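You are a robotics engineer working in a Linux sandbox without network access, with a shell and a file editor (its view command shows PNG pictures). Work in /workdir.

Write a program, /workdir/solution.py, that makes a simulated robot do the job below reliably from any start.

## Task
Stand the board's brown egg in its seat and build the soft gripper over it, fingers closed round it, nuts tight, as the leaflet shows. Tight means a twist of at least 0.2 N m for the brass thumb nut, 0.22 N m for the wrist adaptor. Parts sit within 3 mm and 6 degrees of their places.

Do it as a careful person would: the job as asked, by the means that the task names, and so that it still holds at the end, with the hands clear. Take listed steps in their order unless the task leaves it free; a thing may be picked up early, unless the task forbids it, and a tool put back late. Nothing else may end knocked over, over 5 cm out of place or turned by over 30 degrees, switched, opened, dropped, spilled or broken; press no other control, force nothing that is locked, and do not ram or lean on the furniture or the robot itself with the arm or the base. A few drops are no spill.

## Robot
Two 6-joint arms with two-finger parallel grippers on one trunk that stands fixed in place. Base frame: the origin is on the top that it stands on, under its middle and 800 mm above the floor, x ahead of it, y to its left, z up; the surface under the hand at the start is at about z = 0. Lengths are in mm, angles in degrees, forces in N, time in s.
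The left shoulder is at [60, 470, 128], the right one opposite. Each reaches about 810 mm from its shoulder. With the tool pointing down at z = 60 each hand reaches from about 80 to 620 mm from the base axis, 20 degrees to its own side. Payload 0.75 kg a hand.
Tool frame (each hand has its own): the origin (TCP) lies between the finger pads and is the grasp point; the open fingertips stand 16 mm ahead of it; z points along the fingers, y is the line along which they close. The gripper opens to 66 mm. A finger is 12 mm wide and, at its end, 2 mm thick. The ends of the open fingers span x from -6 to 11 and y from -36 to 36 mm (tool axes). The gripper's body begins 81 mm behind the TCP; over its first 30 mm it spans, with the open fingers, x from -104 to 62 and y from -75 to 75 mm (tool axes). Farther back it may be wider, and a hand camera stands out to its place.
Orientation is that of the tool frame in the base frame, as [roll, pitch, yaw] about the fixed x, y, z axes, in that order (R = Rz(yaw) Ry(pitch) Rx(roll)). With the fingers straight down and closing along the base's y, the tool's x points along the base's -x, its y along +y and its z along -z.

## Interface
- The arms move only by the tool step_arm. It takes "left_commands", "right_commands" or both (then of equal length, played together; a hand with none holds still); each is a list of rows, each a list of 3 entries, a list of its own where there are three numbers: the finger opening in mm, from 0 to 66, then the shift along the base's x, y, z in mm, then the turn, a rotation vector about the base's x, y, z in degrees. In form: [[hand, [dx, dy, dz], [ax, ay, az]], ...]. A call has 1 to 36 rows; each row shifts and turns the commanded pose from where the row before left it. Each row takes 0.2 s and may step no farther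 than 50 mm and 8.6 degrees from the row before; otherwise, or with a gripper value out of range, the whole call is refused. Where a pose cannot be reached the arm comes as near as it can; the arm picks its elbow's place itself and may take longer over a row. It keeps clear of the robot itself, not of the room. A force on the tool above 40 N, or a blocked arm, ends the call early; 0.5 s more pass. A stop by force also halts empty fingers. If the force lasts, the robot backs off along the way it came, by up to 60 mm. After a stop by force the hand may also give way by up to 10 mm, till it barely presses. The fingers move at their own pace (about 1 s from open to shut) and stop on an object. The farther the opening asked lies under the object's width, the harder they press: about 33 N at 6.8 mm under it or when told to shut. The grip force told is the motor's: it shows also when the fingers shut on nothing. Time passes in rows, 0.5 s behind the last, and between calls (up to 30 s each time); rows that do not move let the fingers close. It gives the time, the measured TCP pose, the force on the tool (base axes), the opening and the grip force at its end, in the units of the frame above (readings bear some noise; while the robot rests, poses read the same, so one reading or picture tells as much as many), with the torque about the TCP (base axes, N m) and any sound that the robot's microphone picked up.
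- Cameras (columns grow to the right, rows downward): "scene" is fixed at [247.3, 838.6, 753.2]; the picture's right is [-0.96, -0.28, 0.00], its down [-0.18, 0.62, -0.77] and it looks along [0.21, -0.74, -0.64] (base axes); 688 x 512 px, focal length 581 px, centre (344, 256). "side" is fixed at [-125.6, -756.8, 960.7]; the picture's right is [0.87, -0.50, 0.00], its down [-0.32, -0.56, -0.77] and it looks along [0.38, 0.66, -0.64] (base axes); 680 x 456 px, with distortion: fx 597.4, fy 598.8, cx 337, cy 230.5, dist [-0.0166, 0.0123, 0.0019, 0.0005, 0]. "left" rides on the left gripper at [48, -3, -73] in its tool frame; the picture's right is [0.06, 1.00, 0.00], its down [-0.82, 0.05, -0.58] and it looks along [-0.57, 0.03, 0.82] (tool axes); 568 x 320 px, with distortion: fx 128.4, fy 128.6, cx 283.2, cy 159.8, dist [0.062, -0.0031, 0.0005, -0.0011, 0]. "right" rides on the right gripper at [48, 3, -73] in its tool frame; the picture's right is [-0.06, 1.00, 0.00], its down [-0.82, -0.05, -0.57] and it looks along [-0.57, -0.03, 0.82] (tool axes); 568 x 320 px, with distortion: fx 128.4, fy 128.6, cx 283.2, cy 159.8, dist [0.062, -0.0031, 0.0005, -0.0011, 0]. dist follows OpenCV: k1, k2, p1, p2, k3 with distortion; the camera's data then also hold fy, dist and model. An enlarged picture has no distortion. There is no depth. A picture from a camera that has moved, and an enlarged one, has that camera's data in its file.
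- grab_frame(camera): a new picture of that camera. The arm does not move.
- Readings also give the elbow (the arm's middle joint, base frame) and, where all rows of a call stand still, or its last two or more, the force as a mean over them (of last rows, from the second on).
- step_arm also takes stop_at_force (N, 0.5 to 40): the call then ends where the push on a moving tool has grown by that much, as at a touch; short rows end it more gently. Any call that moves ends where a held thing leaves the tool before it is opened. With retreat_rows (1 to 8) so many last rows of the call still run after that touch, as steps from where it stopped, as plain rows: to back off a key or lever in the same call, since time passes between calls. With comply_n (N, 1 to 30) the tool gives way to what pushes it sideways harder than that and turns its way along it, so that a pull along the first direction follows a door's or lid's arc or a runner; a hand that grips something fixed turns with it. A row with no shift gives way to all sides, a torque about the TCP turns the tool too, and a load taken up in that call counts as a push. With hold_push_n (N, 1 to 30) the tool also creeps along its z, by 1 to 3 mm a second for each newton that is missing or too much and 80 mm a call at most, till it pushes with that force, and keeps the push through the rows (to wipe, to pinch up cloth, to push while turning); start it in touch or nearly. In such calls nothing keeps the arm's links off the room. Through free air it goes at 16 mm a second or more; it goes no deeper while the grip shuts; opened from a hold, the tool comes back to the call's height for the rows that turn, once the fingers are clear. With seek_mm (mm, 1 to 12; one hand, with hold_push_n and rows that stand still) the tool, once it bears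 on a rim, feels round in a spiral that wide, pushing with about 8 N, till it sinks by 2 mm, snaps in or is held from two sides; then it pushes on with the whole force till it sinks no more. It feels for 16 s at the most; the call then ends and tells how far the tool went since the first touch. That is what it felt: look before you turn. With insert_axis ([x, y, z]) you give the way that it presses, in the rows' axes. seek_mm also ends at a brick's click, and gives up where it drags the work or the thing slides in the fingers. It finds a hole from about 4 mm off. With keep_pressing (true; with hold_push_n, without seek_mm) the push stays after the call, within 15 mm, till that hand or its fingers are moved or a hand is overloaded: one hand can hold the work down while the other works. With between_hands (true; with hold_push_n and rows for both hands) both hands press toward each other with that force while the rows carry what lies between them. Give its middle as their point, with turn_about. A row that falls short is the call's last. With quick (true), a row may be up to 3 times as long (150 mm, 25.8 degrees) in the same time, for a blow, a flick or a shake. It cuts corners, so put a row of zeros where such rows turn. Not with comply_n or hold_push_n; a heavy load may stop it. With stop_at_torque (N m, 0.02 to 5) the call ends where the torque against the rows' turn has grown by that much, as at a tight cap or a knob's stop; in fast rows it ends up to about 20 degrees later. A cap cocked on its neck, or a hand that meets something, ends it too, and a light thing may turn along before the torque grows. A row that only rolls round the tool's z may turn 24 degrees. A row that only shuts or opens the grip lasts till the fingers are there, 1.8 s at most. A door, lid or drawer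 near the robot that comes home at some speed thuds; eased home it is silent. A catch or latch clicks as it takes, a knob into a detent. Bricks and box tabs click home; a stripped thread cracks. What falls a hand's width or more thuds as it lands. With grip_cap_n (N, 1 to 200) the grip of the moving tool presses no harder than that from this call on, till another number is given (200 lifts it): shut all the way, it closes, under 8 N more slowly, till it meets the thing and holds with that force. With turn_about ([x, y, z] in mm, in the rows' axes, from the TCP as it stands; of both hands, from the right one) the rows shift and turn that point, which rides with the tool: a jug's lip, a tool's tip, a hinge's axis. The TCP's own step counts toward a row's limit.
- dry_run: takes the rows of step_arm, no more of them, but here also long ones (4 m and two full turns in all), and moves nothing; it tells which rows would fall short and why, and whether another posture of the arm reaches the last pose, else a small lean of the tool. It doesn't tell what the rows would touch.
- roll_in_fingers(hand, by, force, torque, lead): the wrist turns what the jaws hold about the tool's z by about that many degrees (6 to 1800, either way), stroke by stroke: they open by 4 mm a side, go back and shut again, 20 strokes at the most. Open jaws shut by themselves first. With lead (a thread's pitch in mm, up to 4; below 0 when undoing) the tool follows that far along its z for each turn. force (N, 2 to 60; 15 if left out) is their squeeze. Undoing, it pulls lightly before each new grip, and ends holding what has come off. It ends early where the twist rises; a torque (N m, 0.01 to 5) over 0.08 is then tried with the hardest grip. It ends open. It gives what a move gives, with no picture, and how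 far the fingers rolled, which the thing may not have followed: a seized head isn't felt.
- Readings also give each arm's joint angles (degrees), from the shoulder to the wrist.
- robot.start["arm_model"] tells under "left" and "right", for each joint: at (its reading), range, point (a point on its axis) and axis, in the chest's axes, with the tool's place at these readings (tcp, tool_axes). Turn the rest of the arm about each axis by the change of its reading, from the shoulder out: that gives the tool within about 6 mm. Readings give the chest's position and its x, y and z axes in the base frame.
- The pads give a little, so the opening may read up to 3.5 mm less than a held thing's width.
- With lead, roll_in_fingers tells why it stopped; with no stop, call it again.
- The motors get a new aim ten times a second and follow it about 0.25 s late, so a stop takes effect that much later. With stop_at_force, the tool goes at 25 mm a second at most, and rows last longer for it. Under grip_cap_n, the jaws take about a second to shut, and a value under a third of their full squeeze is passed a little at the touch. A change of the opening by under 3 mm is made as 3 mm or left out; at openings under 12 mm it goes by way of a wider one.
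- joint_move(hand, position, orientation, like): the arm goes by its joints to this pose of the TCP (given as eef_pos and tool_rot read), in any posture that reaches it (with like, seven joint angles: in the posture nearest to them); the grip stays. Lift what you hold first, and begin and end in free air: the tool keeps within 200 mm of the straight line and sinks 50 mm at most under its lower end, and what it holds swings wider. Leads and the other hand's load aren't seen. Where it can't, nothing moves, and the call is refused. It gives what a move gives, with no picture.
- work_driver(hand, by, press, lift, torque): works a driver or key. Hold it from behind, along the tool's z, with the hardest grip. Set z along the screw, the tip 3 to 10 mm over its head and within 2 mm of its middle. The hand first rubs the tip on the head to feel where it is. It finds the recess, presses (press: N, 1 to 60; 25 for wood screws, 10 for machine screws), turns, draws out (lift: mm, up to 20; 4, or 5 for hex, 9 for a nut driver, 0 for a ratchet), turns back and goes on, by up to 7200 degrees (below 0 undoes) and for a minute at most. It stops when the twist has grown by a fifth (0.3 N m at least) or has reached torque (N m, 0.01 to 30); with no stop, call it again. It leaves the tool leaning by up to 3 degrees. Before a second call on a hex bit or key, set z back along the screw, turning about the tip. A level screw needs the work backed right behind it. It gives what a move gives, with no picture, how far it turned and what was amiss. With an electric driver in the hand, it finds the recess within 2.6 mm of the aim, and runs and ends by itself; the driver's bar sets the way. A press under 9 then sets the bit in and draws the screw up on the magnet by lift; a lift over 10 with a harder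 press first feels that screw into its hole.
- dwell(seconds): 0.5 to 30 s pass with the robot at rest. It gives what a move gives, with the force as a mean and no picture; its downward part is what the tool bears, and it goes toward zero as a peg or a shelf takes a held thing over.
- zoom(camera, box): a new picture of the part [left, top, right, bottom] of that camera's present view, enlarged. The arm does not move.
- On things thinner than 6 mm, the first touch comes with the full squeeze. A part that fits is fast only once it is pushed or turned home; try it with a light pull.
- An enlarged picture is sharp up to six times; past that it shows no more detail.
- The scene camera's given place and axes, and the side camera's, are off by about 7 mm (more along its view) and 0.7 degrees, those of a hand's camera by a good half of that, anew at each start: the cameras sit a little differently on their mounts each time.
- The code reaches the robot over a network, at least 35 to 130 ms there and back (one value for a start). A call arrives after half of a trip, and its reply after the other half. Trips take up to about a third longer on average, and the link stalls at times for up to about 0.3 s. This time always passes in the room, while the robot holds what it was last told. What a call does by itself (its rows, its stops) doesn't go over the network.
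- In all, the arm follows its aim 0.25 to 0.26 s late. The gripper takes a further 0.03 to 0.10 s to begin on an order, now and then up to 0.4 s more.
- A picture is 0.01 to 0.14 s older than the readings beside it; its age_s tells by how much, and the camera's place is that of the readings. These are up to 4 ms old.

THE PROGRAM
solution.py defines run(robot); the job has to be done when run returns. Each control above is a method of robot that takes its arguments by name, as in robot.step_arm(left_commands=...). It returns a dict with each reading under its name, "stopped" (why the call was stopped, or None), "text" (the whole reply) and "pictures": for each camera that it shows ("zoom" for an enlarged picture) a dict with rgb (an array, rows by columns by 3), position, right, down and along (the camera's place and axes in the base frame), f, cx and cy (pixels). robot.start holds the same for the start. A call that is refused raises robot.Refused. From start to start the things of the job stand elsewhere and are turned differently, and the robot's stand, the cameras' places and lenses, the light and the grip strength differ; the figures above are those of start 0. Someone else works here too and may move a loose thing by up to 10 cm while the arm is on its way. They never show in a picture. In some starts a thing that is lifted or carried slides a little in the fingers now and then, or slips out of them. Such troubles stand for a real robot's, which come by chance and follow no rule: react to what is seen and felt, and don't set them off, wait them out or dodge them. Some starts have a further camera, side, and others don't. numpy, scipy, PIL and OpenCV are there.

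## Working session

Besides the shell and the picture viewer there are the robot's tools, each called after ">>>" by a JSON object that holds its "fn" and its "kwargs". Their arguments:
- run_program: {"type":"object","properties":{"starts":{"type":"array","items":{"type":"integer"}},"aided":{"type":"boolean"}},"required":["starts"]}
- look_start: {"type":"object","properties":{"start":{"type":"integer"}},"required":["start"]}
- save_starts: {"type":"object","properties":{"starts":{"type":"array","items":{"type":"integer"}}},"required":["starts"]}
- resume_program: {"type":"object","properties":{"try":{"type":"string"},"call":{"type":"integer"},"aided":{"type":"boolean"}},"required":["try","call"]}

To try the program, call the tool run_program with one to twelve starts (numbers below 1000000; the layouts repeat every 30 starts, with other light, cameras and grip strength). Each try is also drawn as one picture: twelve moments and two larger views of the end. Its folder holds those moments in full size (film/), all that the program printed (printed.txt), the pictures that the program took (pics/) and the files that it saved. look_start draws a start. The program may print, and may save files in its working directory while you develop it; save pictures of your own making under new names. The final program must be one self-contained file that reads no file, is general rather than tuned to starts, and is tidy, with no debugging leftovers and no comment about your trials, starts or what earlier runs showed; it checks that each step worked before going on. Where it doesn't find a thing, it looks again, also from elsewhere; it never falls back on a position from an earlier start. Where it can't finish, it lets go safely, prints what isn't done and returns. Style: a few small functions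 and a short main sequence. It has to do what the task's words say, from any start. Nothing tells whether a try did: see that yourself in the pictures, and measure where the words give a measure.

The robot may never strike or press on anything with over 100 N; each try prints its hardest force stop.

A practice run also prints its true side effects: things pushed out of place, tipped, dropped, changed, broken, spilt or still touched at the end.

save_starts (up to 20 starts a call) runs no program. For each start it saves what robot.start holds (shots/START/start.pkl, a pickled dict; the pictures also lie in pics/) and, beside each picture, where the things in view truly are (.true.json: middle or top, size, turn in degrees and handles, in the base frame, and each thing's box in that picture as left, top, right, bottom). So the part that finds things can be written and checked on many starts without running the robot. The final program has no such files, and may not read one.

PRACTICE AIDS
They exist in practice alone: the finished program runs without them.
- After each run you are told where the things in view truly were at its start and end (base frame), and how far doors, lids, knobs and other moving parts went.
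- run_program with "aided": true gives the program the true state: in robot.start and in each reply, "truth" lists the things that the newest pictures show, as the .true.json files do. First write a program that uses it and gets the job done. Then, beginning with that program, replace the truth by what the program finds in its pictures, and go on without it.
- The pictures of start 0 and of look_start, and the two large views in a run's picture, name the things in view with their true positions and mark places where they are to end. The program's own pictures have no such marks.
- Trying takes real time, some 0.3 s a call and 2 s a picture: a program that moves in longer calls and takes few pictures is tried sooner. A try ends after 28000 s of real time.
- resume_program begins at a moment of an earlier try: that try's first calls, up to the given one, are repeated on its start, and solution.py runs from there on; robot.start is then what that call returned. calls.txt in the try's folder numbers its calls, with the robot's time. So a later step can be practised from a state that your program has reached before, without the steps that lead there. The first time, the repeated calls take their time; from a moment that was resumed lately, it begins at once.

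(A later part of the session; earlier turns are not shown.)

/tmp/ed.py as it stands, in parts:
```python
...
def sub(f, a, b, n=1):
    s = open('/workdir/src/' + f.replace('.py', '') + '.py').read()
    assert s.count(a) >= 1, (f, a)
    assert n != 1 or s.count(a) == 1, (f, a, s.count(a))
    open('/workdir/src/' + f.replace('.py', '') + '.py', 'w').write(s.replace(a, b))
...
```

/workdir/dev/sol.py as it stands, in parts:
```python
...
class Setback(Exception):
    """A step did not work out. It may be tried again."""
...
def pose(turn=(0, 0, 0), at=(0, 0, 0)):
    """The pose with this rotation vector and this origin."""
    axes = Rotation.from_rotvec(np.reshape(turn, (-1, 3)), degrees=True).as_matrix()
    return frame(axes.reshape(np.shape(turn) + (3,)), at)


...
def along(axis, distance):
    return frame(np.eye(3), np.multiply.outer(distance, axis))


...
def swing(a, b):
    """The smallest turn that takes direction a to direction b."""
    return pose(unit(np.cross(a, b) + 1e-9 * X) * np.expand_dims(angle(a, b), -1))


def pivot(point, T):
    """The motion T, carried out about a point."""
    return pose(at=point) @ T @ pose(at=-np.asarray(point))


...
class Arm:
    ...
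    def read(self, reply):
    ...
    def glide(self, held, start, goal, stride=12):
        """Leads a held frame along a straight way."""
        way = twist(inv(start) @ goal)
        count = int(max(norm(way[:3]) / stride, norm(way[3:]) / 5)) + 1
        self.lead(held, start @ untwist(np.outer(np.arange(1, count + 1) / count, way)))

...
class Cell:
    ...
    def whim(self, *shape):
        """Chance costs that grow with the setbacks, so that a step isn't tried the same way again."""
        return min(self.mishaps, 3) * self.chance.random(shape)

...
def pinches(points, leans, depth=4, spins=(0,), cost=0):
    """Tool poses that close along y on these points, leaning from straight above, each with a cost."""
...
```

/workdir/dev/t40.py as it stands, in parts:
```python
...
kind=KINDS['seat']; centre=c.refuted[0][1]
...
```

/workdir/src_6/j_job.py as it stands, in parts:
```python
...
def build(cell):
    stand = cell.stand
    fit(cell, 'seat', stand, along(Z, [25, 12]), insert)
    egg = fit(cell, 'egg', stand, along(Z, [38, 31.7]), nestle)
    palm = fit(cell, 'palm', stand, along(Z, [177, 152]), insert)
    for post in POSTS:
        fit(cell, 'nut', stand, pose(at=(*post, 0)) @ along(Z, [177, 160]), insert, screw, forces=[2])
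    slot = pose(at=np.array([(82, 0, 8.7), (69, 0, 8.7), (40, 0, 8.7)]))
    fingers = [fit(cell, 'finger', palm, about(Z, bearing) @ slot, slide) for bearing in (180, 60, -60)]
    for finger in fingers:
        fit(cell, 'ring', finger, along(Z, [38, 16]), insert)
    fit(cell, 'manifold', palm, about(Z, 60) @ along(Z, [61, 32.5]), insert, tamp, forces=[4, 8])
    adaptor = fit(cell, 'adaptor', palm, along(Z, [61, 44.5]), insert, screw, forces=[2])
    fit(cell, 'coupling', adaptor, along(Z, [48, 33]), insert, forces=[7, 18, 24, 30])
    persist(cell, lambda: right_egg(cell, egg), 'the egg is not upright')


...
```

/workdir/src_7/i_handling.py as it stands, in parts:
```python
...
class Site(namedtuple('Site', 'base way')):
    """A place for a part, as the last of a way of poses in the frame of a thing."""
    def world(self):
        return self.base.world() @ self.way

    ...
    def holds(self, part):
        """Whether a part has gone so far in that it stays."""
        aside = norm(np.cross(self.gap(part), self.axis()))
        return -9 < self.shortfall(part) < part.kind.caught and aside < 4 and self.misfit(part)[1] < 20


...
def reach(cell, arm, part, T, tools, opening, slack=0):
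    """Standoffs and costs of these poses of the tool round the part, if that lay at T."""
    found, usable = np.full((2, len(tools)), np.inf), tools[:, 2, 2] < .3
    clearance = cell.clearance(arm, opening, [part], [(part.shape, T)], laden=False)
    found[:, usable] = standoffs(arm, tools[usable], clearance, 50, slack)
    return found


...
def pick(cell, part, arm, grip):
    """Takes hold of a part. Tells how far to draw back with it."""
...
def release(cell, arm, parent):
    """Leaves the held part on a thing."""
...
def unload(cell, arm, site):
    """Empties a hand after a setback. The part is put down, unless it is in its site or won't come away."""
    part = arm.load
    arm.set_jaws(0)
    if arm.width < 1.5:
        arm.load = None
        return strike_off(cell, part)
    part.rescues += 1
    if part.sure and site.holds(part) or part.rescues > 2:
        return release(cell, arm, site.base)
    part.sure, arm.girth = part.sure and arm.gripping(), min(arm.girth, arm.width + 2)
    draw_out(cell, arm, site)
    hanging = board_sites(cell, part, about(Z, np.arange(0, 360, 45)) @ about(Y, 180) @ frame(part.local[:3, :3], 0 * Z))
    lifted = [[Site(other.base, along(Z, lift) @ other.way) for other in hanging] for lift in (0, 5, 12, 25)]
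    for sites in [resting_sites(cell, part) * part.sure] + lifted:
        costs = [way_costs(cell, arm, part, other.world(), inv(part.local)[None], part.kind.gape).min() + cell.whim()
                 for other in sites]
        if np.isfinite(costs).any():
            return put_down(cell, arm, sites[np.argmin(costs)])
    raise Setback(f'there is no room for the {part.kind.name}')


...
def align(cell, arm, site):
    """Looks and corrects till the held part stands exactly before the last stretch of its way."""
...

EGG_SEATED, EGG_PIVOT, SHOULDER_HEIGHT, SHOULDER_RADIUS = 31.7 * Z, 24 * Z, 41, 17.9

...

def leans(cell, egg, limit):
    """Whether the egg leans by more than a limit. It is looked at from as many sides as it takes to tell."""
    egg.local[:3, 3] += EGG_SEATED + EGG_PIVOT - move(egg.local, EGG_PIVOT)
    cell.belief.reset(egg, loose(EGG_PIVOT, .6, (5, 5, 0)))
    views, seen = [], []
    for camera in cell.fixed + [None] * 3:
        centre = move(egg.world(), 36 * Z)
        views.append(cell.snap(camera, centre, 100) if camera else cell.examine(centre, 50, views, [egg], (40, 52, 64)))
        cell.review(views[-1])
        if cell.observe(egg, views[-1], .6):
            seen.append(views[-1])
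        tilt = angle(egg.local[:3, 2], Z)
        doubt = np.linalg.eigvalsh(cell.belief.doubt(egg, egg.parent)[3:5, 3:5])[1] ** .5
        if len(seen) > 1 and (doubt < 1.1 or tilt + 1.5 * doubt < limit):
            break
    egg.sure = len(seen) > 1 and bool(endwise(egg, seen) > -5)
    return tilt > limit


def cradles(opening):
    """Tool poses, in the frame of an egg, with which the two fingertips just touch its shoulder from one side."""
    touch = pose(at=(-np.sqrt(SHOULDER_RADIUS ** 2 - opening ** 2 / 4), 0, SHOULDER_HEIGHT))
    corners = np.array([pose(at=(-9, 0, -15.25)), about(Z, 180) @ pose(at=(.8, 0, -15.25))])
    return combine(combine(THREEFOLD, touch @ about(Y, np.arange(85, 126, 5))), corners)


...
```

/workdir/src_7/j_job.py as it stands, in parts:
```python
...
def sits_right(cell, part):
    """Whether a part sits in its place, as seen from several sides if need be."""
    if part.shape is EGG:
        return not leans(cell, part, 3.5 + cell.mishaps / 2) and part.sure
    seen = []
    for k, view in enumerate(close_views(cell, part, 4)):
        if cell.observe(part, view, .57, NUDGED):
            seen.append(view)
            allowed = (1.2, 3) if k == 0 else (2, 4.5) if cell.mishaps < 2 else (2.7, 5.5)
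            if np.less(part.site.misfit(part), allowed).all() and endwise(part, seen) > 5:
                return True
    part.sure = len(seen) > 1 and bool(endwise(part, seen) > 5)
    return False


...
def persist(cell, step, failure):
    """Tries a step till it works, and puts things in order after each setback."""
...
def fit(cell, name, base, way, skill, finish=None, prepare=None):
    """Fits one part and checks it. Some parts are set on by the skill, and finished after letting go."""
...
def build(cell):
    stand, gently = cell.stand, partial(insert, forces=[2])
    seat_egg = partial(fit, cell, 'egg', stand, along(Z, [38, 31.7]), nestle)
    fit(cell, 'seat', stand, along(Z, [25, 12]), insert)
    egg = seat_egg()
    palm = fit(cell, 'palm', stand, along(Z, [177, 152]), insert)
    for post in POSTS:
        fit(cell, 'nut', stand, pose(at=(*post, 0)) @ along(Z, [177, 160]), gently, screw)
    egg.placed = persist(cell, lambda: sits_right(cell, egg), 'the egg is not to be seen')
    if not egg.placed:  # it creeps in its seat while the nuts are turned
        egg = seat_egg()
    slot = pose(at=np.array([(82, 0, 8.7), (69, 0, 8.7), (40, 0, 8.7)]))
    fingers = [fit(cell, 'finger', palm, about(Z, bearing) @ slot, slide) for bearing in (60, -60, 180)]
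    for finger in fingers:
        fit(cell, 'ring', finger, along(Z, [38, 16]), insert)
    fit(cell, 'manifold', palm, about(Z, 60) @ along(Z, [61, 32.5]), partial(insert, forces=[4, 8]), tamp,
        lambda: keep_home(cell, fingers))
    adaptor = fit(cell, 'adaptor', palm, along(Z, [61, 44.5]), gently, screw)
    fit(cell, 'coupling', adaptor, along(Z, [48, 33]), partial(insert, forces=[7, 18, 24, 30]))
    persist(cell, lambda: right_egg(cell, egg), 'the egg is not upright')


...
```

```bash
cd /workdir; cat /tmp/ed.py; python3 - <<'E'
exec(open('/tmp/ed.py').read())
s=open('/workdir/src/i_handling.py').read()
a=s.index('EGG_SEATED, EGG_PIVOT, SHOULDER_HEIGHT'); b=s.index('def leans(')
s=s[:a]+'EGG_SEATED, EGG_PIVOT = 31.7 * Z, 24 * Z\n\n\n'+s[b:]
a=s.index('def cradles(')
s=s[:a]+'''def shoulder_grip(cell, egg, goal):
    """The arm and the grip that take the egg by its shoulder, astride a soft finger, with room to stand it up."""
    (grips, _), = pinches([37 * Z, 40 * Z], [*range(-90, -59, 5), *range(60, 91, 5)], -2.5, range(0, 360, 60))
    costs = [np.maximum(*[reach(cell, arm, egg, T, T @ grips, egg.kind.ajar)[1] for T in (egg.world(), goal)])
             for arm in cell.arms]
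    if np.isinf(np.min(costs)):
        raise Setback('no hand gets at the egg')
    side, k = divmod(np.argmin(costs + cell.whim(len(grips))), len(grips))
    return cell.arms[side], grips[k]


def stand_up(cell, egg):
    """Takes the egg's weight off its seat, turns it upright and lets it down again."""
    site = cell.site = Site(cell.stand, pose(at=EGG_SEATED) @ along(Z, [1.5, 0]))
    egg.local = site.way[-1] @ pivot(EGG_PIVOT, swing(Z, egg.local[:3, 2]))
    arm, grip = shoulder_grip(cell, egg, site.world()[-1])
    pick(cell, egg, arm, grip)
    lifted = along(Z, 1.5) @ egg.world()
    arm.glide(egg.local, egg.world(), lifted, 1)
    arm.glide(egg.local, lifted, site.world()[0], 1.5)
    align(cell, arm, site)
    arm.glide(egg.local, site.world()[0], site.world()[0] @ along(Z, -3), 1.5)
    release(cell, arm, cell.stand)


def right_egg(cell, egg):
    """The egg creeps over in its seat while the gripper is built. It is stood up again between the soft fingers."""
    for attempt in range(5):
        if not leans(cell, egg, min(3.8 + .3 * (attempt + cell.mishaps), 5.5)):
            return
        stand_up(cell, egg)
    raise Setback('the egg still leans')
'''
open('/workdir/src/i_handling.py','w').write(s)
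sub('j_job.py','''    seat_egg = partial(fit, cell, 'egg', stand, along(Z, [38, 31.7]), nestle)
''','')
sub('j_job.py','egg = seat_egg()\n    palm',"egg = fit(cell, 'egg', stand, along(Z, [38, 31.7]), nestle)\n    palm")
sub('j_job.py','''    egg.placed = persist(cell, lambda: sits_right(cell, egg), 'the egg is not to be seen')
    if not egg.placed:  # it creeps in its seat while the nuts are turned
        egg = seat_egg()
''','')
sub('j_job.py','3.5 + cell.mishaps / 2','min(4.5 + cell.mishaps / 2, 7)')
E
cat dev/hooks.py
```

```text
import re
def sub(f, a, b, n=1):
    s = open('/workdir/src/' + f.replace('.py', '') + '.py').read()
    assert s.count(a) >= 1, (f, a)
    assert n != 1 or s.count(a) == 1, (f, a, s.count(a))
    open('/workdir/src/' + f.replace('.py', '') + '.py', 'w').write(s.replace(a, b))
def fn(f, name, new, indent=''):
    """Replaces a whole def."""
    s = open('/workdir/src/' + f.replace('.py', '') + '.py').read()
    m = re.search(r'^%sdef %s\(.*?(?=^\n%s(?:%s\S|\Z)|^\n\n\S|\n*\Z)' % (indent, name, '' if indent else '\n', indent), s, re.S | re.M)
    assert m, (f, name)
    tail = s[m.end():]
    new = new.strip('\n') + ('\n' if tail.strip() else '') if new.strip() else ''
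    if not new: tail = tail[1 if indent else 2:]
    open('/workdir/src/' + f.replace('.py', '') + '.py', 'w').write(s[:m.start()] + new + tail)
# ---- development aids
import pickle, os, time as _time
def overlay(view, items, scale=1, colour=(0,255,0)):
    im = cv2.resize(view.rgb, None, fx=scale, fy=scale, interpolation=cv2.INTER_CUBIC)
    for k,(shape, T, owner) in enumerate(items):
        uv = np.round((view.marks(shape, T, owner).pixels + .5) * scale - .5).astype(int)
        im[uv[:,1].clip(0,im.shape[0]-1), uv[:,0].clip(0,im.shape[1]-1)] = colour[k] if isinstance(colour,list) else colour
    return im
class Fake:
    def __init__(s, start): s.start = start
import sys, io
_G = globals()
class _P(pickle.Pickler):
    def persistent_id(s, o):
        if isinstance(o, Shape):
            for k, v in _G.items():
                if v is o and k.isupper(): return k
        if type(o).__name__ == 'Kind':
            return 'KIND:' + o.name
        if o is _G.get('_ROBOT', _P): return 'ROBOT'
class _U(pickle.Unpickler):
    def persistent_load(s, k):
        if k.startswith('KIND:'): return KINDS[k[5:]]
        return _G.get('_ROBOT') if k == 'ROBOT' else _G[k]
    def find_class(s, m, n):
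        if m == 'SOL': return _G[n]
        return super().find_class(m, n)
def _vget(s):
    d = dict(s.__dict__); d['image'] = None; d['maps'] = {}; d['rgb'] = cv2.imencode('.png', s.rgb)[1]; return d
def _vset(s, d):
    s.__dict__.update(d); s.rgb = cv2.imdecode(s.rgb, 1); s.image = cv2.GaussianBlur(np.sqrt(s.rgb.astype(np.float32) + 4) * 16, (0, 0), .8)
View.__getstate__, View.__setstate__ = _vget, _vset
import types
_M = sys.modules['SOL'] = types.ModuleType('SOL')
for _k, _v in list(_G.items()):
    if isinstance(_v, type) and _v.__module__ in (View.__module__, 'SOL') and not _k.startswith('_'):
        setattr(_M, _k, _v)
for _v in list(vars(_M).values()):
    if isinstance(_v, type): _v.__module__ = 'SOL'
def save(obj, name):
    with open(name, 'wb') as f: _P(f).dump(obj)
def load(name):
    with open(name, 'rb') as f: return _U(f).load()
np.set_printoptions(suppress=True, linewidth=190, precision=1)
_LOG = []
def log(*a):
    if not _LOG: _LOG.append(open('log.txt', 'a'))
    _LOG[0].write(' '.join(map(str, a)) + '\n'); _LOG[0].flush()
WALL = {}; _KEYS = set(); _T0 = _time.time()
class Spy:
    """Counts calls and keeps the last reply."""
    def __init__(s, robot, n=0): s.r, s.n, s.start, s.Refused, s.last, s.time = robot, n, robot.start, robot.Refused, None, 0
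    def __getattr__(s, k):
        def call(**kw):
            t = _time.time(); r = getattr(s.r, k)(**kw); w = WALL.setdefault(k, [0, 0, 0]); w[0] += 1; w[1] += _time.time() - t; w[2] += r.get('time', s.time) - (s.time or r.get('time', 0)); s.n += 1; s.last = r; s.time = r.get('time', s.time)
            if r.get('truth'):
                s.__dict__['truth'] = r['truth']; th = r['truth']; th = th.get('things', []) if isinstance(th, dict) else th
                for t in th:
                    if t.get('name') == 'test egg' and t['centre'][2] > 70 and t.get('tilt', 0) != _G.get('_TILT'):
                        _G['_TILT'] = t.get('tilt', 0); log('   EGG', s.n, 't %.0f' % s.time, k, 'tilt', _G['_TILT'], t['centre'], t['yaw'])
            for key in r:
                if 'sound' in key or 'heard' in key: log('   SOUND', s.n, key, r[key])
            if 'truth' not in k and k == 'step_arm' and not any('sound' in key or 'heard' in key for key in r):
                for line in r.get('text', '').split('\n'):
                    if any(w in line for w in ('crack', 'thud', 'click', 'heard', 'sound')): log('   SOUND', s.n, line[:150])
            return r
        return call
_send = Arm.send
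def _spied_send(s, path, *a, **k):
    q0 = s.q.copy(); r = _send(s, path, *a, **k); goal = np.reshape(path, (-1, 6))[-1]
    if r or abs(goal - s.q).max() > 4.5 or _G.get('VERBOSE', 0) > 2:
        log('   send', s.robot.n, s.name, len(np.reshape(path, (-1, 6))), 'rows from', q0, 'to', goal, 'miss', s.q - goal, 'F', s.force, r, s.robot.last['text'][:400].replace('\n', ' | ') if abs(goal - s.q).max() > 5 else '')
    return r
Arm.send = _spied_send
def shot(view, things, tag=''):
    im = overlay(view, [(t.shape, t.world(), t) for t in things], colour=[(255,0,255)] * (len(things) - 1) + [(0,255,0)])
    n = _G['_ROBOT'].n
    os.makedirs('o', exist_ok=True); cv2.imwrite('o/%04d_%s.jpg' % (n, tag), im[..., ::-1])
_observe = Cell.observe
_FITS = []
def _spied_observe(s, thing, view, least=.5, pushes=(0,)):
    d = np.sqrt(np.diag(s.belief.doubt(thing, view.camera)).clip(0)); del _FITS[:]
    r = _observe(s, thing, view, least, pushes)
    if _G.get('_ROBOT') is not None:
        name = thing.kind.name if hasattr(thing, 'kind') else 'stand' if thing is s.stand else 'board' if thing is s.board else 'station' if thing is s.station else 'jaws'
        minor = name in ('station', 'jaws'); loosepart = hasattr(thing, 'kind') and not thing.placed
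        if (_FITS or loosepart) and (_G.get('VERBOSE', 0) > minor or not r and not minor):
            log('   see', s.robot.n, view.camera.name, name, r, ' / '.join('score %.2f seen %d sur %.0f' % (f.score, f.seen, surprise(f, D)) for f, D in _FITS), 'step', _FITS and _FITS[-1][0].step, 'doubt', d)
        if _FITS and not minor and (name not in ('stand', 'board') and loosepart or r is False or len(_FITS) > 1 and r) or _G.get('VERBOSE', 0) > 1 and name == 'station':
            shot(view, [t for t in s.things() if t is not thing and name != 'station' and _G.get('VERBOSE')] + [thing], name + ('' if r else '_NO' if r is False else '_hid'))
    return r
Cell.observe = _spied_observe
_track = track
def track(shape, start, doubt, *a, **k):
    _FITS.append((_track(shape, start, doubt, *a, **k), doubt)); return _FITS[-1][0]
_endwise = endwise
def endwise(part, views):
    r = _endwise(part, views)
    if np.isfinite(r) and _G.get('_ROBOT') is not None: log('    endwise', part.kind.name, len(views), '%.1f' % r)
    return r
_identify = identify
def identify(shape, poses, centre, views, *a):
    r = _identify(shape, poses, centre, views, *a)
    if _G.get('_CONFIRMING'):
        log('    identify', [k.name for k in KINDS.values() if k.shape is shape], len(poses), 'evidence %.1f score %.2f like %.2f' % (r[0], r[1].score, r[2]), 'at', move(inv(CELL.board.world()) @ r[1].pose, shape.middle), 'tilt %.0f' % angle(r[1].pose[:3, 2], Z))
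        _CONFIRMING[:] = [views, _CONFIRMING[1] + [(r, shape)]]
    return r
_confirm = confirm
def confirm(cell, part):
    _G['_CONFIRMING'] = [[], []]
    try: return _confirm(cell, part)
    finally:
        views, found = _G.pop('_CONFIRMING')
        if found:
            (_, f, _), shape = max(found, key=lambda x: x[0][0]); os.makedirs('o', exist_ok=True)
            for i, v in enumerate(views):
                cv2.imwrite('o/%04d_confirm%d_%s.jpg' % (cell.robot.n, i, part.kind.name), overlay(v, [(shape, part.world() if part.sure else f.pose, part)])[..., ::-1])
            save((cell, (part, views)), 'cf_%d.pkl' % cell.robot.n)
def _wrap(name, show=None):
    f = _G[name]
    def g(*a, **k):
        r = _G['_ROBOT']; n, t = r.n, _time.process_time()
        part = [x.kind.name for x in a if isinstance(x, Part)]
        try: out = f(*a, **k)
        except Setback as e:
            log(name, *part, 'calls %d-%d' % (n, r.n), 'SETBACK', e)
            if isinstance(a[0], Cell) and not os.path.exists('ck_%d.pkl' % r.n): save((a[0], None), 'ck_%d.pkl' % r.n)
            raise
        log(name, *part, 'calls %d-%d t %.0f cpu %.1f' % (n, r.n, r.time, _time.process_time() - t), show(out, *a) if show else '')
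        return out
    _G[name] = g
def _where(c, p): return '%s tilt %.0f' % (move(inv(c.board.world()), p.centre()), angle(p.world()[:3, 2], Z))
def spy_on():
    _wrap('confirm', lambda o, c, p: _where(c, p))
    _wrap('easiest', lambda o, c, p, w: '%s %s %s theta %.0f tilt %.0f rest %s' % (o[3].kind.name, _where(c, o[3]), o[0].name, angle(o[1][:3, 2], -Z), angle((o[3].world() @ o[1])[:3, 2], -Z), None if o[2] is w else twist(o[2].way[-1])))
    for n in ('put_down', 'insert', 'slide', 'nestle', 'screw', 'tamp', 'withdraw', 'poke', 'keep_home', 'draw_board', 'unload', 'recover', 'draw_out'): _wrap(n)
    _wrap('pick', lambda o, c, p, a, g: 'back %d width %.1f off %s' % (o, a.width, twist(p.local @ g)))
    _wrap('bring'); _wrap('release'); _wrap('sits_right', lambda o, *a: o)
    _wrap('look_round', lambda o, c, *a: '; '.join(p.kind.name + ' ' + _where(c, p) for p in c.parts[3:] if not p.placed))
def checkpoint(c, extra=None):
    save((c, extra), 'ck_%d.pkl' % c.robot.n); log('CHECKPOINT', c.robot.n, 't %.0f wall %.0f cpu %.0f' % (c.robot.time, _time.time() - _T0, _time.process_time()), {k: [round(x) for x in v] for k, v in WALL.items()})
def start(robot):
    """A fresh cell, or the one named in dev/resume.txt."""
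    path = open('/workdir/dev/resume.txt').read().split()
    robot = _G['_ROBOT'] = Spy(robot); spy_on()
    if 'pictures' in robot.start and robot.start.get('time', 1) == 0:
        c = _G['CELL'] = Cell(robot); begin(c); checkpoint(c); return c, None
    robot.n = int(path[1]); c, extra = load('/workdir/runs/%s/ck_%s.pkl' % tuple(path))
    c.begun = True; _G['CELL'] = c
    for p in c.parts:
        if not isinstance(p.shape, Squashed): p.shape = p.kind.shape
    return c, extra
def state(arm, goal=None, tag=''):
    e = twist(inv(goal) @ arm.world() @ arm.load.local) if goal is not None else twist(arm.world())
    log('   ', tag, arm.robot.n, 'err', e, 'F', arm.force, 'T', arm.torque.round(2).tolist(), 'w %.1f' % arm.width, arm.robot.last.get('stopped'))
def first(c, name): return [p for p in c.parts if p.kind.name == name and not p.placed]

_snap = Cell.snap
def _spied_snap(s, camera, centre=None, radius=None):
    v = _snap(s, camera, centre, radius)
    if _G.get('RECORD') is not None:
        RECORD.append(dict(n=s.robot.n, camera=camera.name, view=v, q=[a.q.copy() for a in s.arms], width=[a.width for a in s.arms], whole=centre is None))
    return v
Cell.snap = _spied_snap

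_press = Arm.push
def _spied_press(s, axis, force, *a, **k):
    before, t = s.world(), s.robot.time
    r = _press(s, axis, force, *a, **k); seek = k; L = s.robot.last
    log('    press', s.robot.n, force, seek, 'went', (s.world() - before)[:3, 3], 'err', twist(inv(_G['GOAL']) @ s.load.world()) if s.load and 'GOAL' in _G else '', 'F', s.force, 'mean', L.get(s.name + '_mean force'), 'w %.1f t %.1f' % (s.width, s.robot.time - t), (r or '')[17:110])
    return r
Arm.push = _spied_press
_align = align
def align(cell, arm, site, *a, **k):
    n = cell.robot.n; _align(cell, arm, site, *a, **k); _G['GOAL'] = site.world()[-1]
    log('    align %d-%d' % (n, cell.robot.n), arm.error(arm.load.local, site.world()[-2]), 'doubt', np.sqrt(np.diag(cell.belief.doubt(arm.load, site.base)).clip(0)))
_watch, _fit = watch, fit
def watch(cell, arm, site, camera=None):
    r = _watch(cell, arm, site, camera)
    if arm.load.kind.name == 'finger': log('    watch', cell.robot.n, camera and camera.name, r, arm.error(arm.load.local, site.world()[-1]), 'F', arm.force, 'stand', twist(cell.stand.local))
    return r
_holds, _inspect = Site.holds, sits_right
def _spied_holds(s, part):
    r = _holds(s, part)
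    if norm(s.gap(part)) < 25 and _G.get('_ROBOT') is not None: log('    holds', _G['_ROBOT'].n, r, 'short %.1f' % s.shortfall(part), 'misfit %.1f mm %.1f deg' % s.misfit(part))
    return r
Site.holds = _spied_holds
def sits_right(cell, part):
    site = part.site
    try: return _inspect(cell, part)
    finally: log('    misfit %.1f mm %.1f deg' % site.misfit(part), twist(inv(site.matching(part).world()[-1]) @ part.world()), 'doubt', np.sqrt(np.diag(cell.belief.doubt(part, part.parent)).clip(0)), 'stand', twist(cell.stand.local)[[0, 1, 5]], 'board', twist(cell.board.local)[[0, 1, 5]])
def fit(cell, name, base, way, *a, **k):
    count = _G.setdefault('COUNT', {}); count[name] = count.get(name, 0) + 1
    done = [p for p in cell.parts if p.placed and p.kind.name == name]
    if name in _G.get('SKIP', ()): return
    if len(done) >= count[name]:
        return min(done, key=lambda p: norm((inv(base.world()) @ p.world())[:2, 3] - way[-1][:2, 3]))
    log('FIT', name, count[name]); r = _fit(cell, name, base, way, *a, **k); checkpoint(cell); return r
def report(c, part, base, goal):
    e = twist(inv(base.world() @ goal) @ part.world())
    log('  REPORT', part.kind.name, e[:3], 'tilt %.1f' % angle((base.world() @ goal)[:3, 2], part.world()[:3, 2]), 'turn', e[3:], 'doubt', np.sqrt(np.diag(c.belief.doubt(part, base)).clip(0)))
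def view_from(c, folder, k):
    import json, glob
    f = glob.glob('/workdir/runs/%s/pics/%03d_*.png' % (folder, k))[0]
    p = json.load(open(f[:-3] + 'json')); p['rgb'] = cv2.imread(f)[..., ::-1].copy(); v = View(p)
    best = None
    for arm in c.arms:
        q = joint_angles(arm.shoulder, arm.side, v.told @ inv(arm.camera.mounts[0]))
        if arm.name in p.get('camera', p.get('of', 'left')): arm.q = q; return c.stamp(v, arm.camera)

_enter = enter
def enter(arm, site, *a, **k):
    start, axis = site.world()[-2], site.axis()
    c0 = arm.correct; trail = []
    def spy(*a, **k):
        r = c0(*a, **k); e = twist(inv(start) @ arm.load.world()); trail.append('%.1f,%.1f,%.1f|%.0f' % (*e[:3], arm.bearing(axis))); return r
    arm.correct = spy
    try: r = _enter(arm, site, *a, **k)
    finally: del arm.correct
    log('    enter', r, '  '.join(trail)); return r

_wind, _tighten, _best = wind, tighten, best_stroke
_TRAIL = []
def _tq(arm, S):
    e = (inv(S) @ arm.world() @ pose(at=PINCH))[:3, 3]
    return '[%.1f,%.1f,%.1f F%.0f,%.0f,%.0f T%.2f/%.2f w%.1f]' % (*e, *arm.force, -arm.torque @ arm.reading[:3, 2], arm.torque[2], arm.width)
def wind(arm, held, axis, *a, **k):
    c = _G['CELL']; S = c.board.world() @ _G['HOME'] if 'HOME' in _G else axis
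    t0 = _tq(arm, axis); r = _wind(arm, held, axis, *a, **k); e = inv(axis) @ arm.world() @ held
    log('    wind', arm.robot.n, 't %.0f' % arm.robot.time, t0, '->', _tq(arm, axis), 'tilt %.1f' % angle(e[:3, 2], Z), 'stand', twist(c.stand.local)[[0, 1, 5]], 'h %.1f' % (inv(c.stand.world()) @ axis)[2, 3], (r or '')[17:70]); return r
def tighten(arm, axis, *a, **k):
    s0 = arm.follow; trail = []
    def spy(*a, **k):
        r = s0(*a, **k); trail.append(_tq(arm, axis)); return r
    arm.follow = spy
    try: r = _tighten(arm, axis, *a, **k)
    finally: del arm.follow
    log('    tighten', arm.robot.n, '%.2f' % r, ' '.join(trail)); return r
def best_stroke(cell, arm, part):
    r = _best(cell, arm, part); log('    stroke', arm.name, 'worth %.1f lean %.0f angle %.0f' % (r[0], angle(r[1][0, :3, 2], -Z) if len(r[1]) else 0, STEP * (len(r[1]) - 1))); return r
def last_view(c, folder, arm):
    """The enlarged picture that was taken nearest to where the arm stands."""
    import json, glob
    at = (arm.reading @ arm.camera.mounts[0])[:3, 3]
    f = min(glob.glob('/workdir/runs/%s/pics/*zoom.json' % folder), key=lambda f: norm(json.load(open(f))['position'] - at))
    p = json.load(open(f)); p['rgb'] = cv2.imread(f[:-4] + 'png')[..., ::-1].copy()
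    return c.stamp(View(p), arm.camera)

_JOB = {'egg seat': 'seat', 'test egg': 'egg', 'gripper palm': 'palm', 'seal ring': 'ring', 'air manifold': 'manifold', 'brass thumb nut': 'nut', 'wrist adaptor': 'adaptor', 'inlet coupling': 'coupling', 'bellows finger': 'finger', 'trial stand': 'stand'}
def log_truth(cell, tag='', only=None):
    things = cell.robot.__dict__.get('truth')
    if not things: return
    if isinstance(things, dict): things = things.get('things', [])
    things = [t for t in things if t.get('name') in _JOB]; o = cell.stand.world()[:3, 3] * (1, 1, 0)
    for t in things:
        if t['name'] == 'trial stand': o = (np.array(t['centre']) - move(about(Z, t['yaw']), 16 * X)) * (1, 1, 0)
    log('    TRUTH', tag, '; '.join('%s %s y%d t%d' % (_JOB[t['name']], (np.array(t['centre']) - o * (t['name'] != 'trial stand')).round().astype(int).tolist(), t['yaw'], t.get('tilt', 0)) for t in things if norm((np.array(t['centre']) - o)[:2]) < 110 or _JOB[t['name']] == only))
_inspect2, _confirm2, _pinch = sits_right, confirm, pinch
def sits_right(cell, part):
    try: return _inspect2(cell, part)
    finally: log_truth(cell, 'inspect')
_lead, _bearing = Arm.lead, Arm.bearing
def _spied_lead(s, held, goals, *a, **k):
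    seen = []
    s.bearing = lambda axis: seen.append(_bearing(s, axis)) or seen[-1]
    try: return _lead(s, held, goals, *a, **k)
    finally:
        del s.bearing
        if max(seen, default=0) > 5: log('    lead', s.robot.n, s.name, 'bearing', np.array(seen), 'F', s.force, 'q', s.q)
Arm.lead = _spied_lead
def pinch(part, arm, grip, *a):
    n = arm.robot.n
    try: return _pinch(part, arm, grip, *a)
    finally:
        if not a: log('    pinch %d-%d' % (n, arm.robot.n), arm.error(inv(grip), part.world()), 'w %.1f' % arm.width, 'q', arm.q)

_bend, _keep_home, _touch, _leans0, _track0 = Arm.bend_elbow, keep_home, best_touch, leans, keep_track
def _spied_bend(s, o):
    log('   FLIP', s.robot.n, s.robot.last[s.name + '_joint angles']); _bend(s, o); log('   UNFLIP', s.robot.last[s.name + '_joint angles'])
Arm.bend_elbow = _spied_bend
def keep_home(cell, fingers):
    try: return _keep_home(cell, fingers)
    finally: log('    HOME', [twist(inv(f.site.world()[-1]) @ f.world()) for f in fingers]); log_truth(cell, 'home')
def best_touch(cell, thing, point):
    arm, t = _touch(cell, thing, point); log('    touch', arm.name, t[:3, 2].round(2).tolist(), 'x', t[:3, 0].round(2).tolist(), 'short %.1f' % thing.site.shortfall(thing) if thing is not cell.board else ''); log_truth(cell, 'touch'); return arm, t
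def leans(c, egg, limit):
    t = c.robot.time; r = _leans0(c, egg, limit); z = egg.local[:3, 2]
    log('MEASURE', r, 'sure', egg.sure, 'est %.1f dir %.0f' % (angle(z, Z), np.degrees(np.arctan2(z[1], z[0]))), 'true', _G.get('_TILT'), 'doubt', np.sqrt(np.diag(c.belief.doubt(egg, c.stand)).clip(0)), 'took %.0f' % (c.robot.time - t))
    return r
_regain = Cell.regain
def _spied_regain(s):
    r = _regain(s); log('    regain', r, 'board', twist(s.board.local)[[0, 1, 5]], 'stand', twist(s.stand.local)[[0, 1, 5]], 'F', [a.force for a in s.arms]); return r
Cell.regain = _spied_regain
```

```bash
cd /workdir; python3 - <<'E'
exec(open('/tmp/ed.py').read())
sub('i_handling.py','    if part.sure and site.holds(part) or part.rescues > 2:','    if part.placed or part.sure and site.holds(part) or part.rescues > 2:')
E
sh dev/sum.sh 054 | cut -c1-900; grep -v "   see\|watch" runs/054_start165/log.txt | sed -n '/FIT finger 1/,$p' | cut -c1-230 | head -60
```

```text
== 054_start150
seat 1;egg 1;palm 1;egg 2;finger 1;finger 2;finger 3;ring 1;ring 2;ring 3;manifold 1;
CHECKPOINT 1043 t 1096 wall 2060 cpu 208 {'step_arm': [674, 1184, 1083], 'grab_frame': [112, 105, 0], 'zoom': [257, 250, 0]}
== 054_start151
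seat 1;egg 1;palm 1;egg 2;! 337 the egg does not sit right.;finger 1;finger 2;! 617 the finger does not sit right.;! 652 the finger does not sit right.;! 688 the finger does not sit right.;! 710 the fingers missed the finger.;FAILED the finger is not fitted;ENDED the finger is not fitted;
CHECKPOINT 710 t 782 wall 1414 cpu 161 {'step_arm': [445, 686, 768], 'grab_frame': [90, 75, 0], 'zoom': [175, 190, 0]}
== 054_start154
seat 1;egg 1;   STOP 122 stopped in row 1 (left hand): the held thing left the tool; the commanded pose is now the measured;! 122 the left hand met something.;palm 1;egg 2;finger 1;finger 2;finger 3;ring 1;ring 2;! 883 no hand gets at the ring.;ring 3;! 972 no hand gets at the ring.;! 992 the right hand met something.;! 1011 the ring is not where it was.;! 1025 the ring is not where it was seen.;FAILED the ring is not fitted;ENDED the ring is not fitted;
CHECKPOINT 1025 t 1143 wall 2134 cpu 322 {'step_arm': [680, 1108, 1130], 'grab_frame': [107, 104, 0], 'zoom': [238, 258, 0]}
== 054_start162
seat 1;egg 1;palm 1;egg 2;finger 1;finger 2;finger 3;ring 1;ring 2;ring 3;manifold 1;
CHECKPOINT 1008 t 1000 wall 2012 cpu 215 {'step_arm': [641, 1105, 986], 'grab_frame': [107, 83, 0], 'zoom': [260, 281, 0]}
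== 054_start163
seat 1;egg 1;palm 1;egg 2;finger 1;finger 2;finger 3;ring 1;ring 2;! 676 the ring is not where it was.;! 686 the ring is not where it was seen.;ring 3;   STOP 828 stopped in row 1 (left hand): the held thing left the tool; the commanded pose is now the measured;! 828 the left hand met something.;! 871 the fingers missed the ring.;manifold 1;
CHECKPOINT 1110 t 1256 wall 2201 cpu 266 {'step_arm': [687, 1180, 1244], 'grab_frame': [143, 120, 0], 'zoom': [280, 312, 0]}
== 054_start165
seat 1;egg 1;! 182 the egg does not sit right.;palm 1;egg 2;finger 1;! 503 the finger does not sit right.;! 536 the finger does not sit right.;! 571 the finger does not sit right.;! 605 the finger does not sit right.;FAILED the finger is not fitted;ENDED the finger is not fitted;
CHECKPOINT 605 t 674 wall 1231 cpu 135 {'step_arm': [379, 588, 661], 'grab_frame': [79, 63, 0], 'zoom': [147, 174, 0]}
== 054_start166
seat 1;egg 1;palm 1;egg 2;finger 1;finger 2;finger 3;ring 1;ring 2;! 614 the ring has slipped.;   STOP 620 stopped in row 1 (right hand): the held thing left the tool; the commanded pose is now the measure;! 620 the right hand met something.;ring 3;! 756 the ring is not where it was seen.;manifold 1;
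CHECKPOINT 1095 t 1169 wall 2234 cpu 276 {'step_arm': [664, 1245, 1155], 'grab_frame': [146, 110, 0], 'zoom': [285, 256, 0]}
== 054_start167
seat 1;egg 1;palm 1;egg 2;finger 1;finger 2;finger 3;ring 1;ring 2;ring 3;manifold 1;
CHECKPOINT 1072 t 1118 wall 2070 cpu 236 {'step_arm': [717, 1174, 1104], 'grab_frame': [110, 77, 0], 'zoom': [245, 243, 0]}
== 054_start170
seat 1;egg 1;! 213 the egg does not sit right.;palm 1;egg 2;finger 1;finger 2;finger 3;! 700 the finger does not sit right.;ring 1;ring 2;ring 3;manifold 1;
CHECKPOINT 1090 t 1199 wall 2196 cpu 217 {'step_arm': [701, 1280, 1185], 'grab_frame': [122, 98, 0], 'zoom': [267, 277, 0]}
== 054_start173
seat 1;egg 1;! 203 the egg does not sit right.;palm 1;egg 2;finger 1;finger 2;finger 3;ring 1;ring 2;ring 3;manifold 1;
CHECKPOINT 1116 t 1126 wall 2092 cpu 208 {'step_arm': [729, 1226, 1115], 'grab_frame': [113, 91, 0], 'zoom': [274, 275, 0]}
== 054_start174
seat 1;egg 1;! 186 the egg does not sit right.;palm 1;egg 2;finger 1;finger 2;finger 3;ring 1;! 914 the ring is not where it was seen.;! 933 the ring is not where it was.;! 943 the ring is not where it was seen.;! 962 the right hand met something.;FAILED the ring is not fitted;ENDED the ring is not fitted;
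CHECKPOINT 962 t 1010 wall 2017 cpu 219 {'step_arm': [616, 1071, 996], 'grab_frame': [83, 77, 0], 'zoom': [263, 331, 0]}
== 054_start176
seat 1;egg 1;palm 1;egg 2;finger 1;! 564 the finger does not sit right.;! 612 the left hand met something.;! 652 the finger is not where it was seen.;finger 2;finger 3;ring 1;ring 2;ring 3;manifold 1;
CHECKPOINT 1513 t 1689 wall 3097 cpu 330 {'step_arm': [1033, 1824, 1675], 'grab_frame': [137, 116, 0], 'zoom': [343, 493, 0]}
FIT finger 1
easiest calls 369-369 t 434 cpu 2.1 finger [ 100. -144.  130.] tilt 0 right theta 50 tilt 50 rest None
easiest calls 369-369 t 434 cpu 0.6 finger [ 100. -144.  130.] tilt 0 right theta 50 tilt 50 rest None
    pinch 382-384 [ 0.7 -0.8 -0.5 -0.5  0.4 -0.5] w 4.2 q [ 56.6  20.7  83.5 -49.7  57.   76.5]
pick finger calls 369-384 t 460 cpu 1.2 back 50 width 4.2 off [ 0.2 -0.2 -1.  -0.7 -0.4  0. ]
draw_out calls 384-395 t 468 cpu 0.6 
bring calls 395-407 t 482 cpu 1.3 
    holds 407 False short 24.2 misfit 24.2 mm 0.6 deg
    align 407-446 [-1.7  2.6 -4.1 -0.1 -2.1 -0.6] doubt [0.2 0.1 0.1 0.3 0.4 0.3]
   EGG 456 t 520 step_arm tilt 0 [360.0, 49.0, 83.0] 61.0
    enter False -1.0,0.6,1.0|-18  -1.1,-0.4,1.3|-6  -0.9,-0.8,-0.0|-1  -1.0,-1.5,-0.3|-9  -1.4,-1.9,-0.4|-10  -1.8,-2.0,-0.7|-3  -2.0,-2.0,-0.8|0  -2.2,-1.9,-0.7|-4  -2.3,-1.7,-0.6|-4  -2.4,-1.8,-0.7|-4  -2.3,-1.6,-0.6|3  -2.5,-1.
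    holds 485 True short -2.1 misfit 2.3 mm 0.8 deg
slide calls 407-485 t 542 cpu 8.3 
release palm calls 485-491 t 550 cpu 0.1 
    misfit 2.3 mm 0.5 deg [-2.  -0.4 -1.1 -0.3  0.1 -0.4] doubt [0.1 0.1 0.1 0.2 0.2 0.2] stand [-0.6 -0.5  0.1] board [362.1  50.3   0.4]
    TRUTH inspect seat [-16, -16, 49] y23 t0; egg [-16, -16, 83] y60 t0; palm [-23, -27, 203] y150 t0; finger [3, 17, 146] y60 t0; stand [375, 48, 110] y-90 t0
sits_right finger calls 491-503 t 568 cpu 2.5 False
PRINT 503 Once more: the finger does not sit right.
    at persist > attempt
    TRUTH setback seat [-16, -16, 49] y23 t0; egg [-16, -16, 83] y60 t0; palm [-23, -27, 203] y150 t0; finger [3, 17, 146] y60 t0; stand [375, 48, 110] y-90 t0
    regain True board [361.6  50.    0.4] stand [-0.6 -0.6  0.1] F [array([-4.2,  0.6, -1.4]), array([3.4, 0.2, 4.3])]
recover calls 503-507 t 568 cpu 0.4 
    holds 507 True short -2.0 misfit 2.3 mm 0.5 deg
    holds 507 True short -2.0 misfit 2.3 mm 0.5 deg
easiest calls 507-507 t 568 cpu 0.4 finger [ 20.1  35.3 167.5] tilt 0 left theta 30 tilt 30 rest None
    pinch 518-519 [-1.  -0.6  0.2  0.9 -0.9  0.3] w 13.7 q [ 56.9  10.4  85.8 -17.7  58.   31. ]
pick finger calls 507-519 t 584 cpu 0.9 back 50 width 13.7 off [ 0.9  0.3 -0.2  0.9 -0.9 -0.1]
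    holds 519 True short -3.1 misfit 3.3 mm 0.4 deg
    holds 519 True short -3.1 misfit 3.3 mm 0.4 deg
slide calls 519-519 t 584 cpu 0.0 
   EGG 520 t 585 step_arm tilt 1 [359.0, 48.0, 83.0] 60.0
release palm calls 519-525 t 590 cpu 0.1 
    misfit 4.0 mm 1.1 deg [-3.5 -0.3 -1.6 -0.2 -1.   0.2] doubt [0.1 0.1 0.2 0.2 0.2 0.2] stand [-0.4 -1.7  0. ] board [361.3  50.5   0.4]
    TRUTH inspect seat [-16, -16, 49] y23 t0; egg [-16, -16, 83] y60 t1; palm [-22, -27, 203] y150 t0; finger [3, 16, 146] y60 t0; stand [375, 48, 110] y-90 t0
sits_right finger calls 525-536 t 604 cpu 2.8 False
PRINT 536 Once more: the finger does not sit right.
    at persist > attempt
    TRUTH setback seat [-16, -16, 49] y23 t0; egg [-16, -16, 83] y60 t1; palm [-22, -27, 203] y150 t0; finger [3, 16, 146] y60 t0; stand [375, 48, 110] y-90 t0
    regain True board [361.4  50.1   0.5] stand [-0.3 -0.8  0. ] F [array([-1.4,  7. , -4.2]), array([3.4, 0.2, 4.3])]
recover calls 536-540 t 604 cpu 0.5 
    holds 540 True short -3.7 misfit 4.0 mm 1.0 deg
    holds 540 True short -3.7 misfit 4.0 mm 1.0 deg
easiest calls 540-540 t 604 cpu 0.3 finger [ 20.5  33.6 167.2] tilt 1 left theta 60 tilt 59 rest None
    pinch 551-554 [-0.8  0.7 -0.1 -1.1  0.3  1.6] w 17.9 q [  30.5   23.    82.2   58.8   80.1 -104.2]
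pick finger calls 540-554 t 624 cpu 0.9 back 50 width 17.9 off [ 0.2  0.5 -0.6  1.9  0.3 -0.1]
    holds 554 True short -3.7 misfit 3.9 mm 0.9 deg
    holds 554 True short -3.7 misfit 3.9 mm 0.9 deg
slide calls 554-554 t 624 cpu 0.0 
release palm calls 554-560 t 629 cpu 0.1 
    misfit 4.1 mm 1.1 deg [-3.8  0.6 -0.8  0.1 -1.1  0.3] doubt [0.1 0.1 0.1 0.2 0.2 0.2] stand [-0.5 -0.   0.1] board [361.8  50.2   0.4]
    TRUTH inspect seat [-16, -16, 49] y23 t0; egg [-16, -16, 83] y60 t1; palm [-22, -28, 203] y150 t0; finger [2, 15, 146] y60 t0; stand [375, 48, 110] y-90 t0
sits_right finger calls 560-571 t 640 cpu 2.6 False
PRINT 571 Once more: the finger does not sit right.
    at persist > attempt
    TRUTH setback seat [-16, -16, 49] y23 t0; egg [-16, -16, 83] y60 t1; palm [-22, -28, 203] y150 t0; finger [2, 15, 146] y60 t0; stand [375, 48, 110] y-90 t0
    regain True board [361.6  49.9   0.4] stand [-0.5 -0.3  0. ] F [array([ 2.4, -7.9,  4.3]), array([3.4, 0.2, 4.3])]
recover calls 571-575 t 640 cpu 0.5 
    holds 575 True short -4.0 misfit 4.1 mm 1.1 deg
    holds 575 True short -4.0 misfit 4.1 mm 1.1 deg
easiest calls 575-575 t 640 cpu 0.4 finger [ 19.9  34.  167.8] tilt 1 left theta 30 tilt 29 rest None
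```

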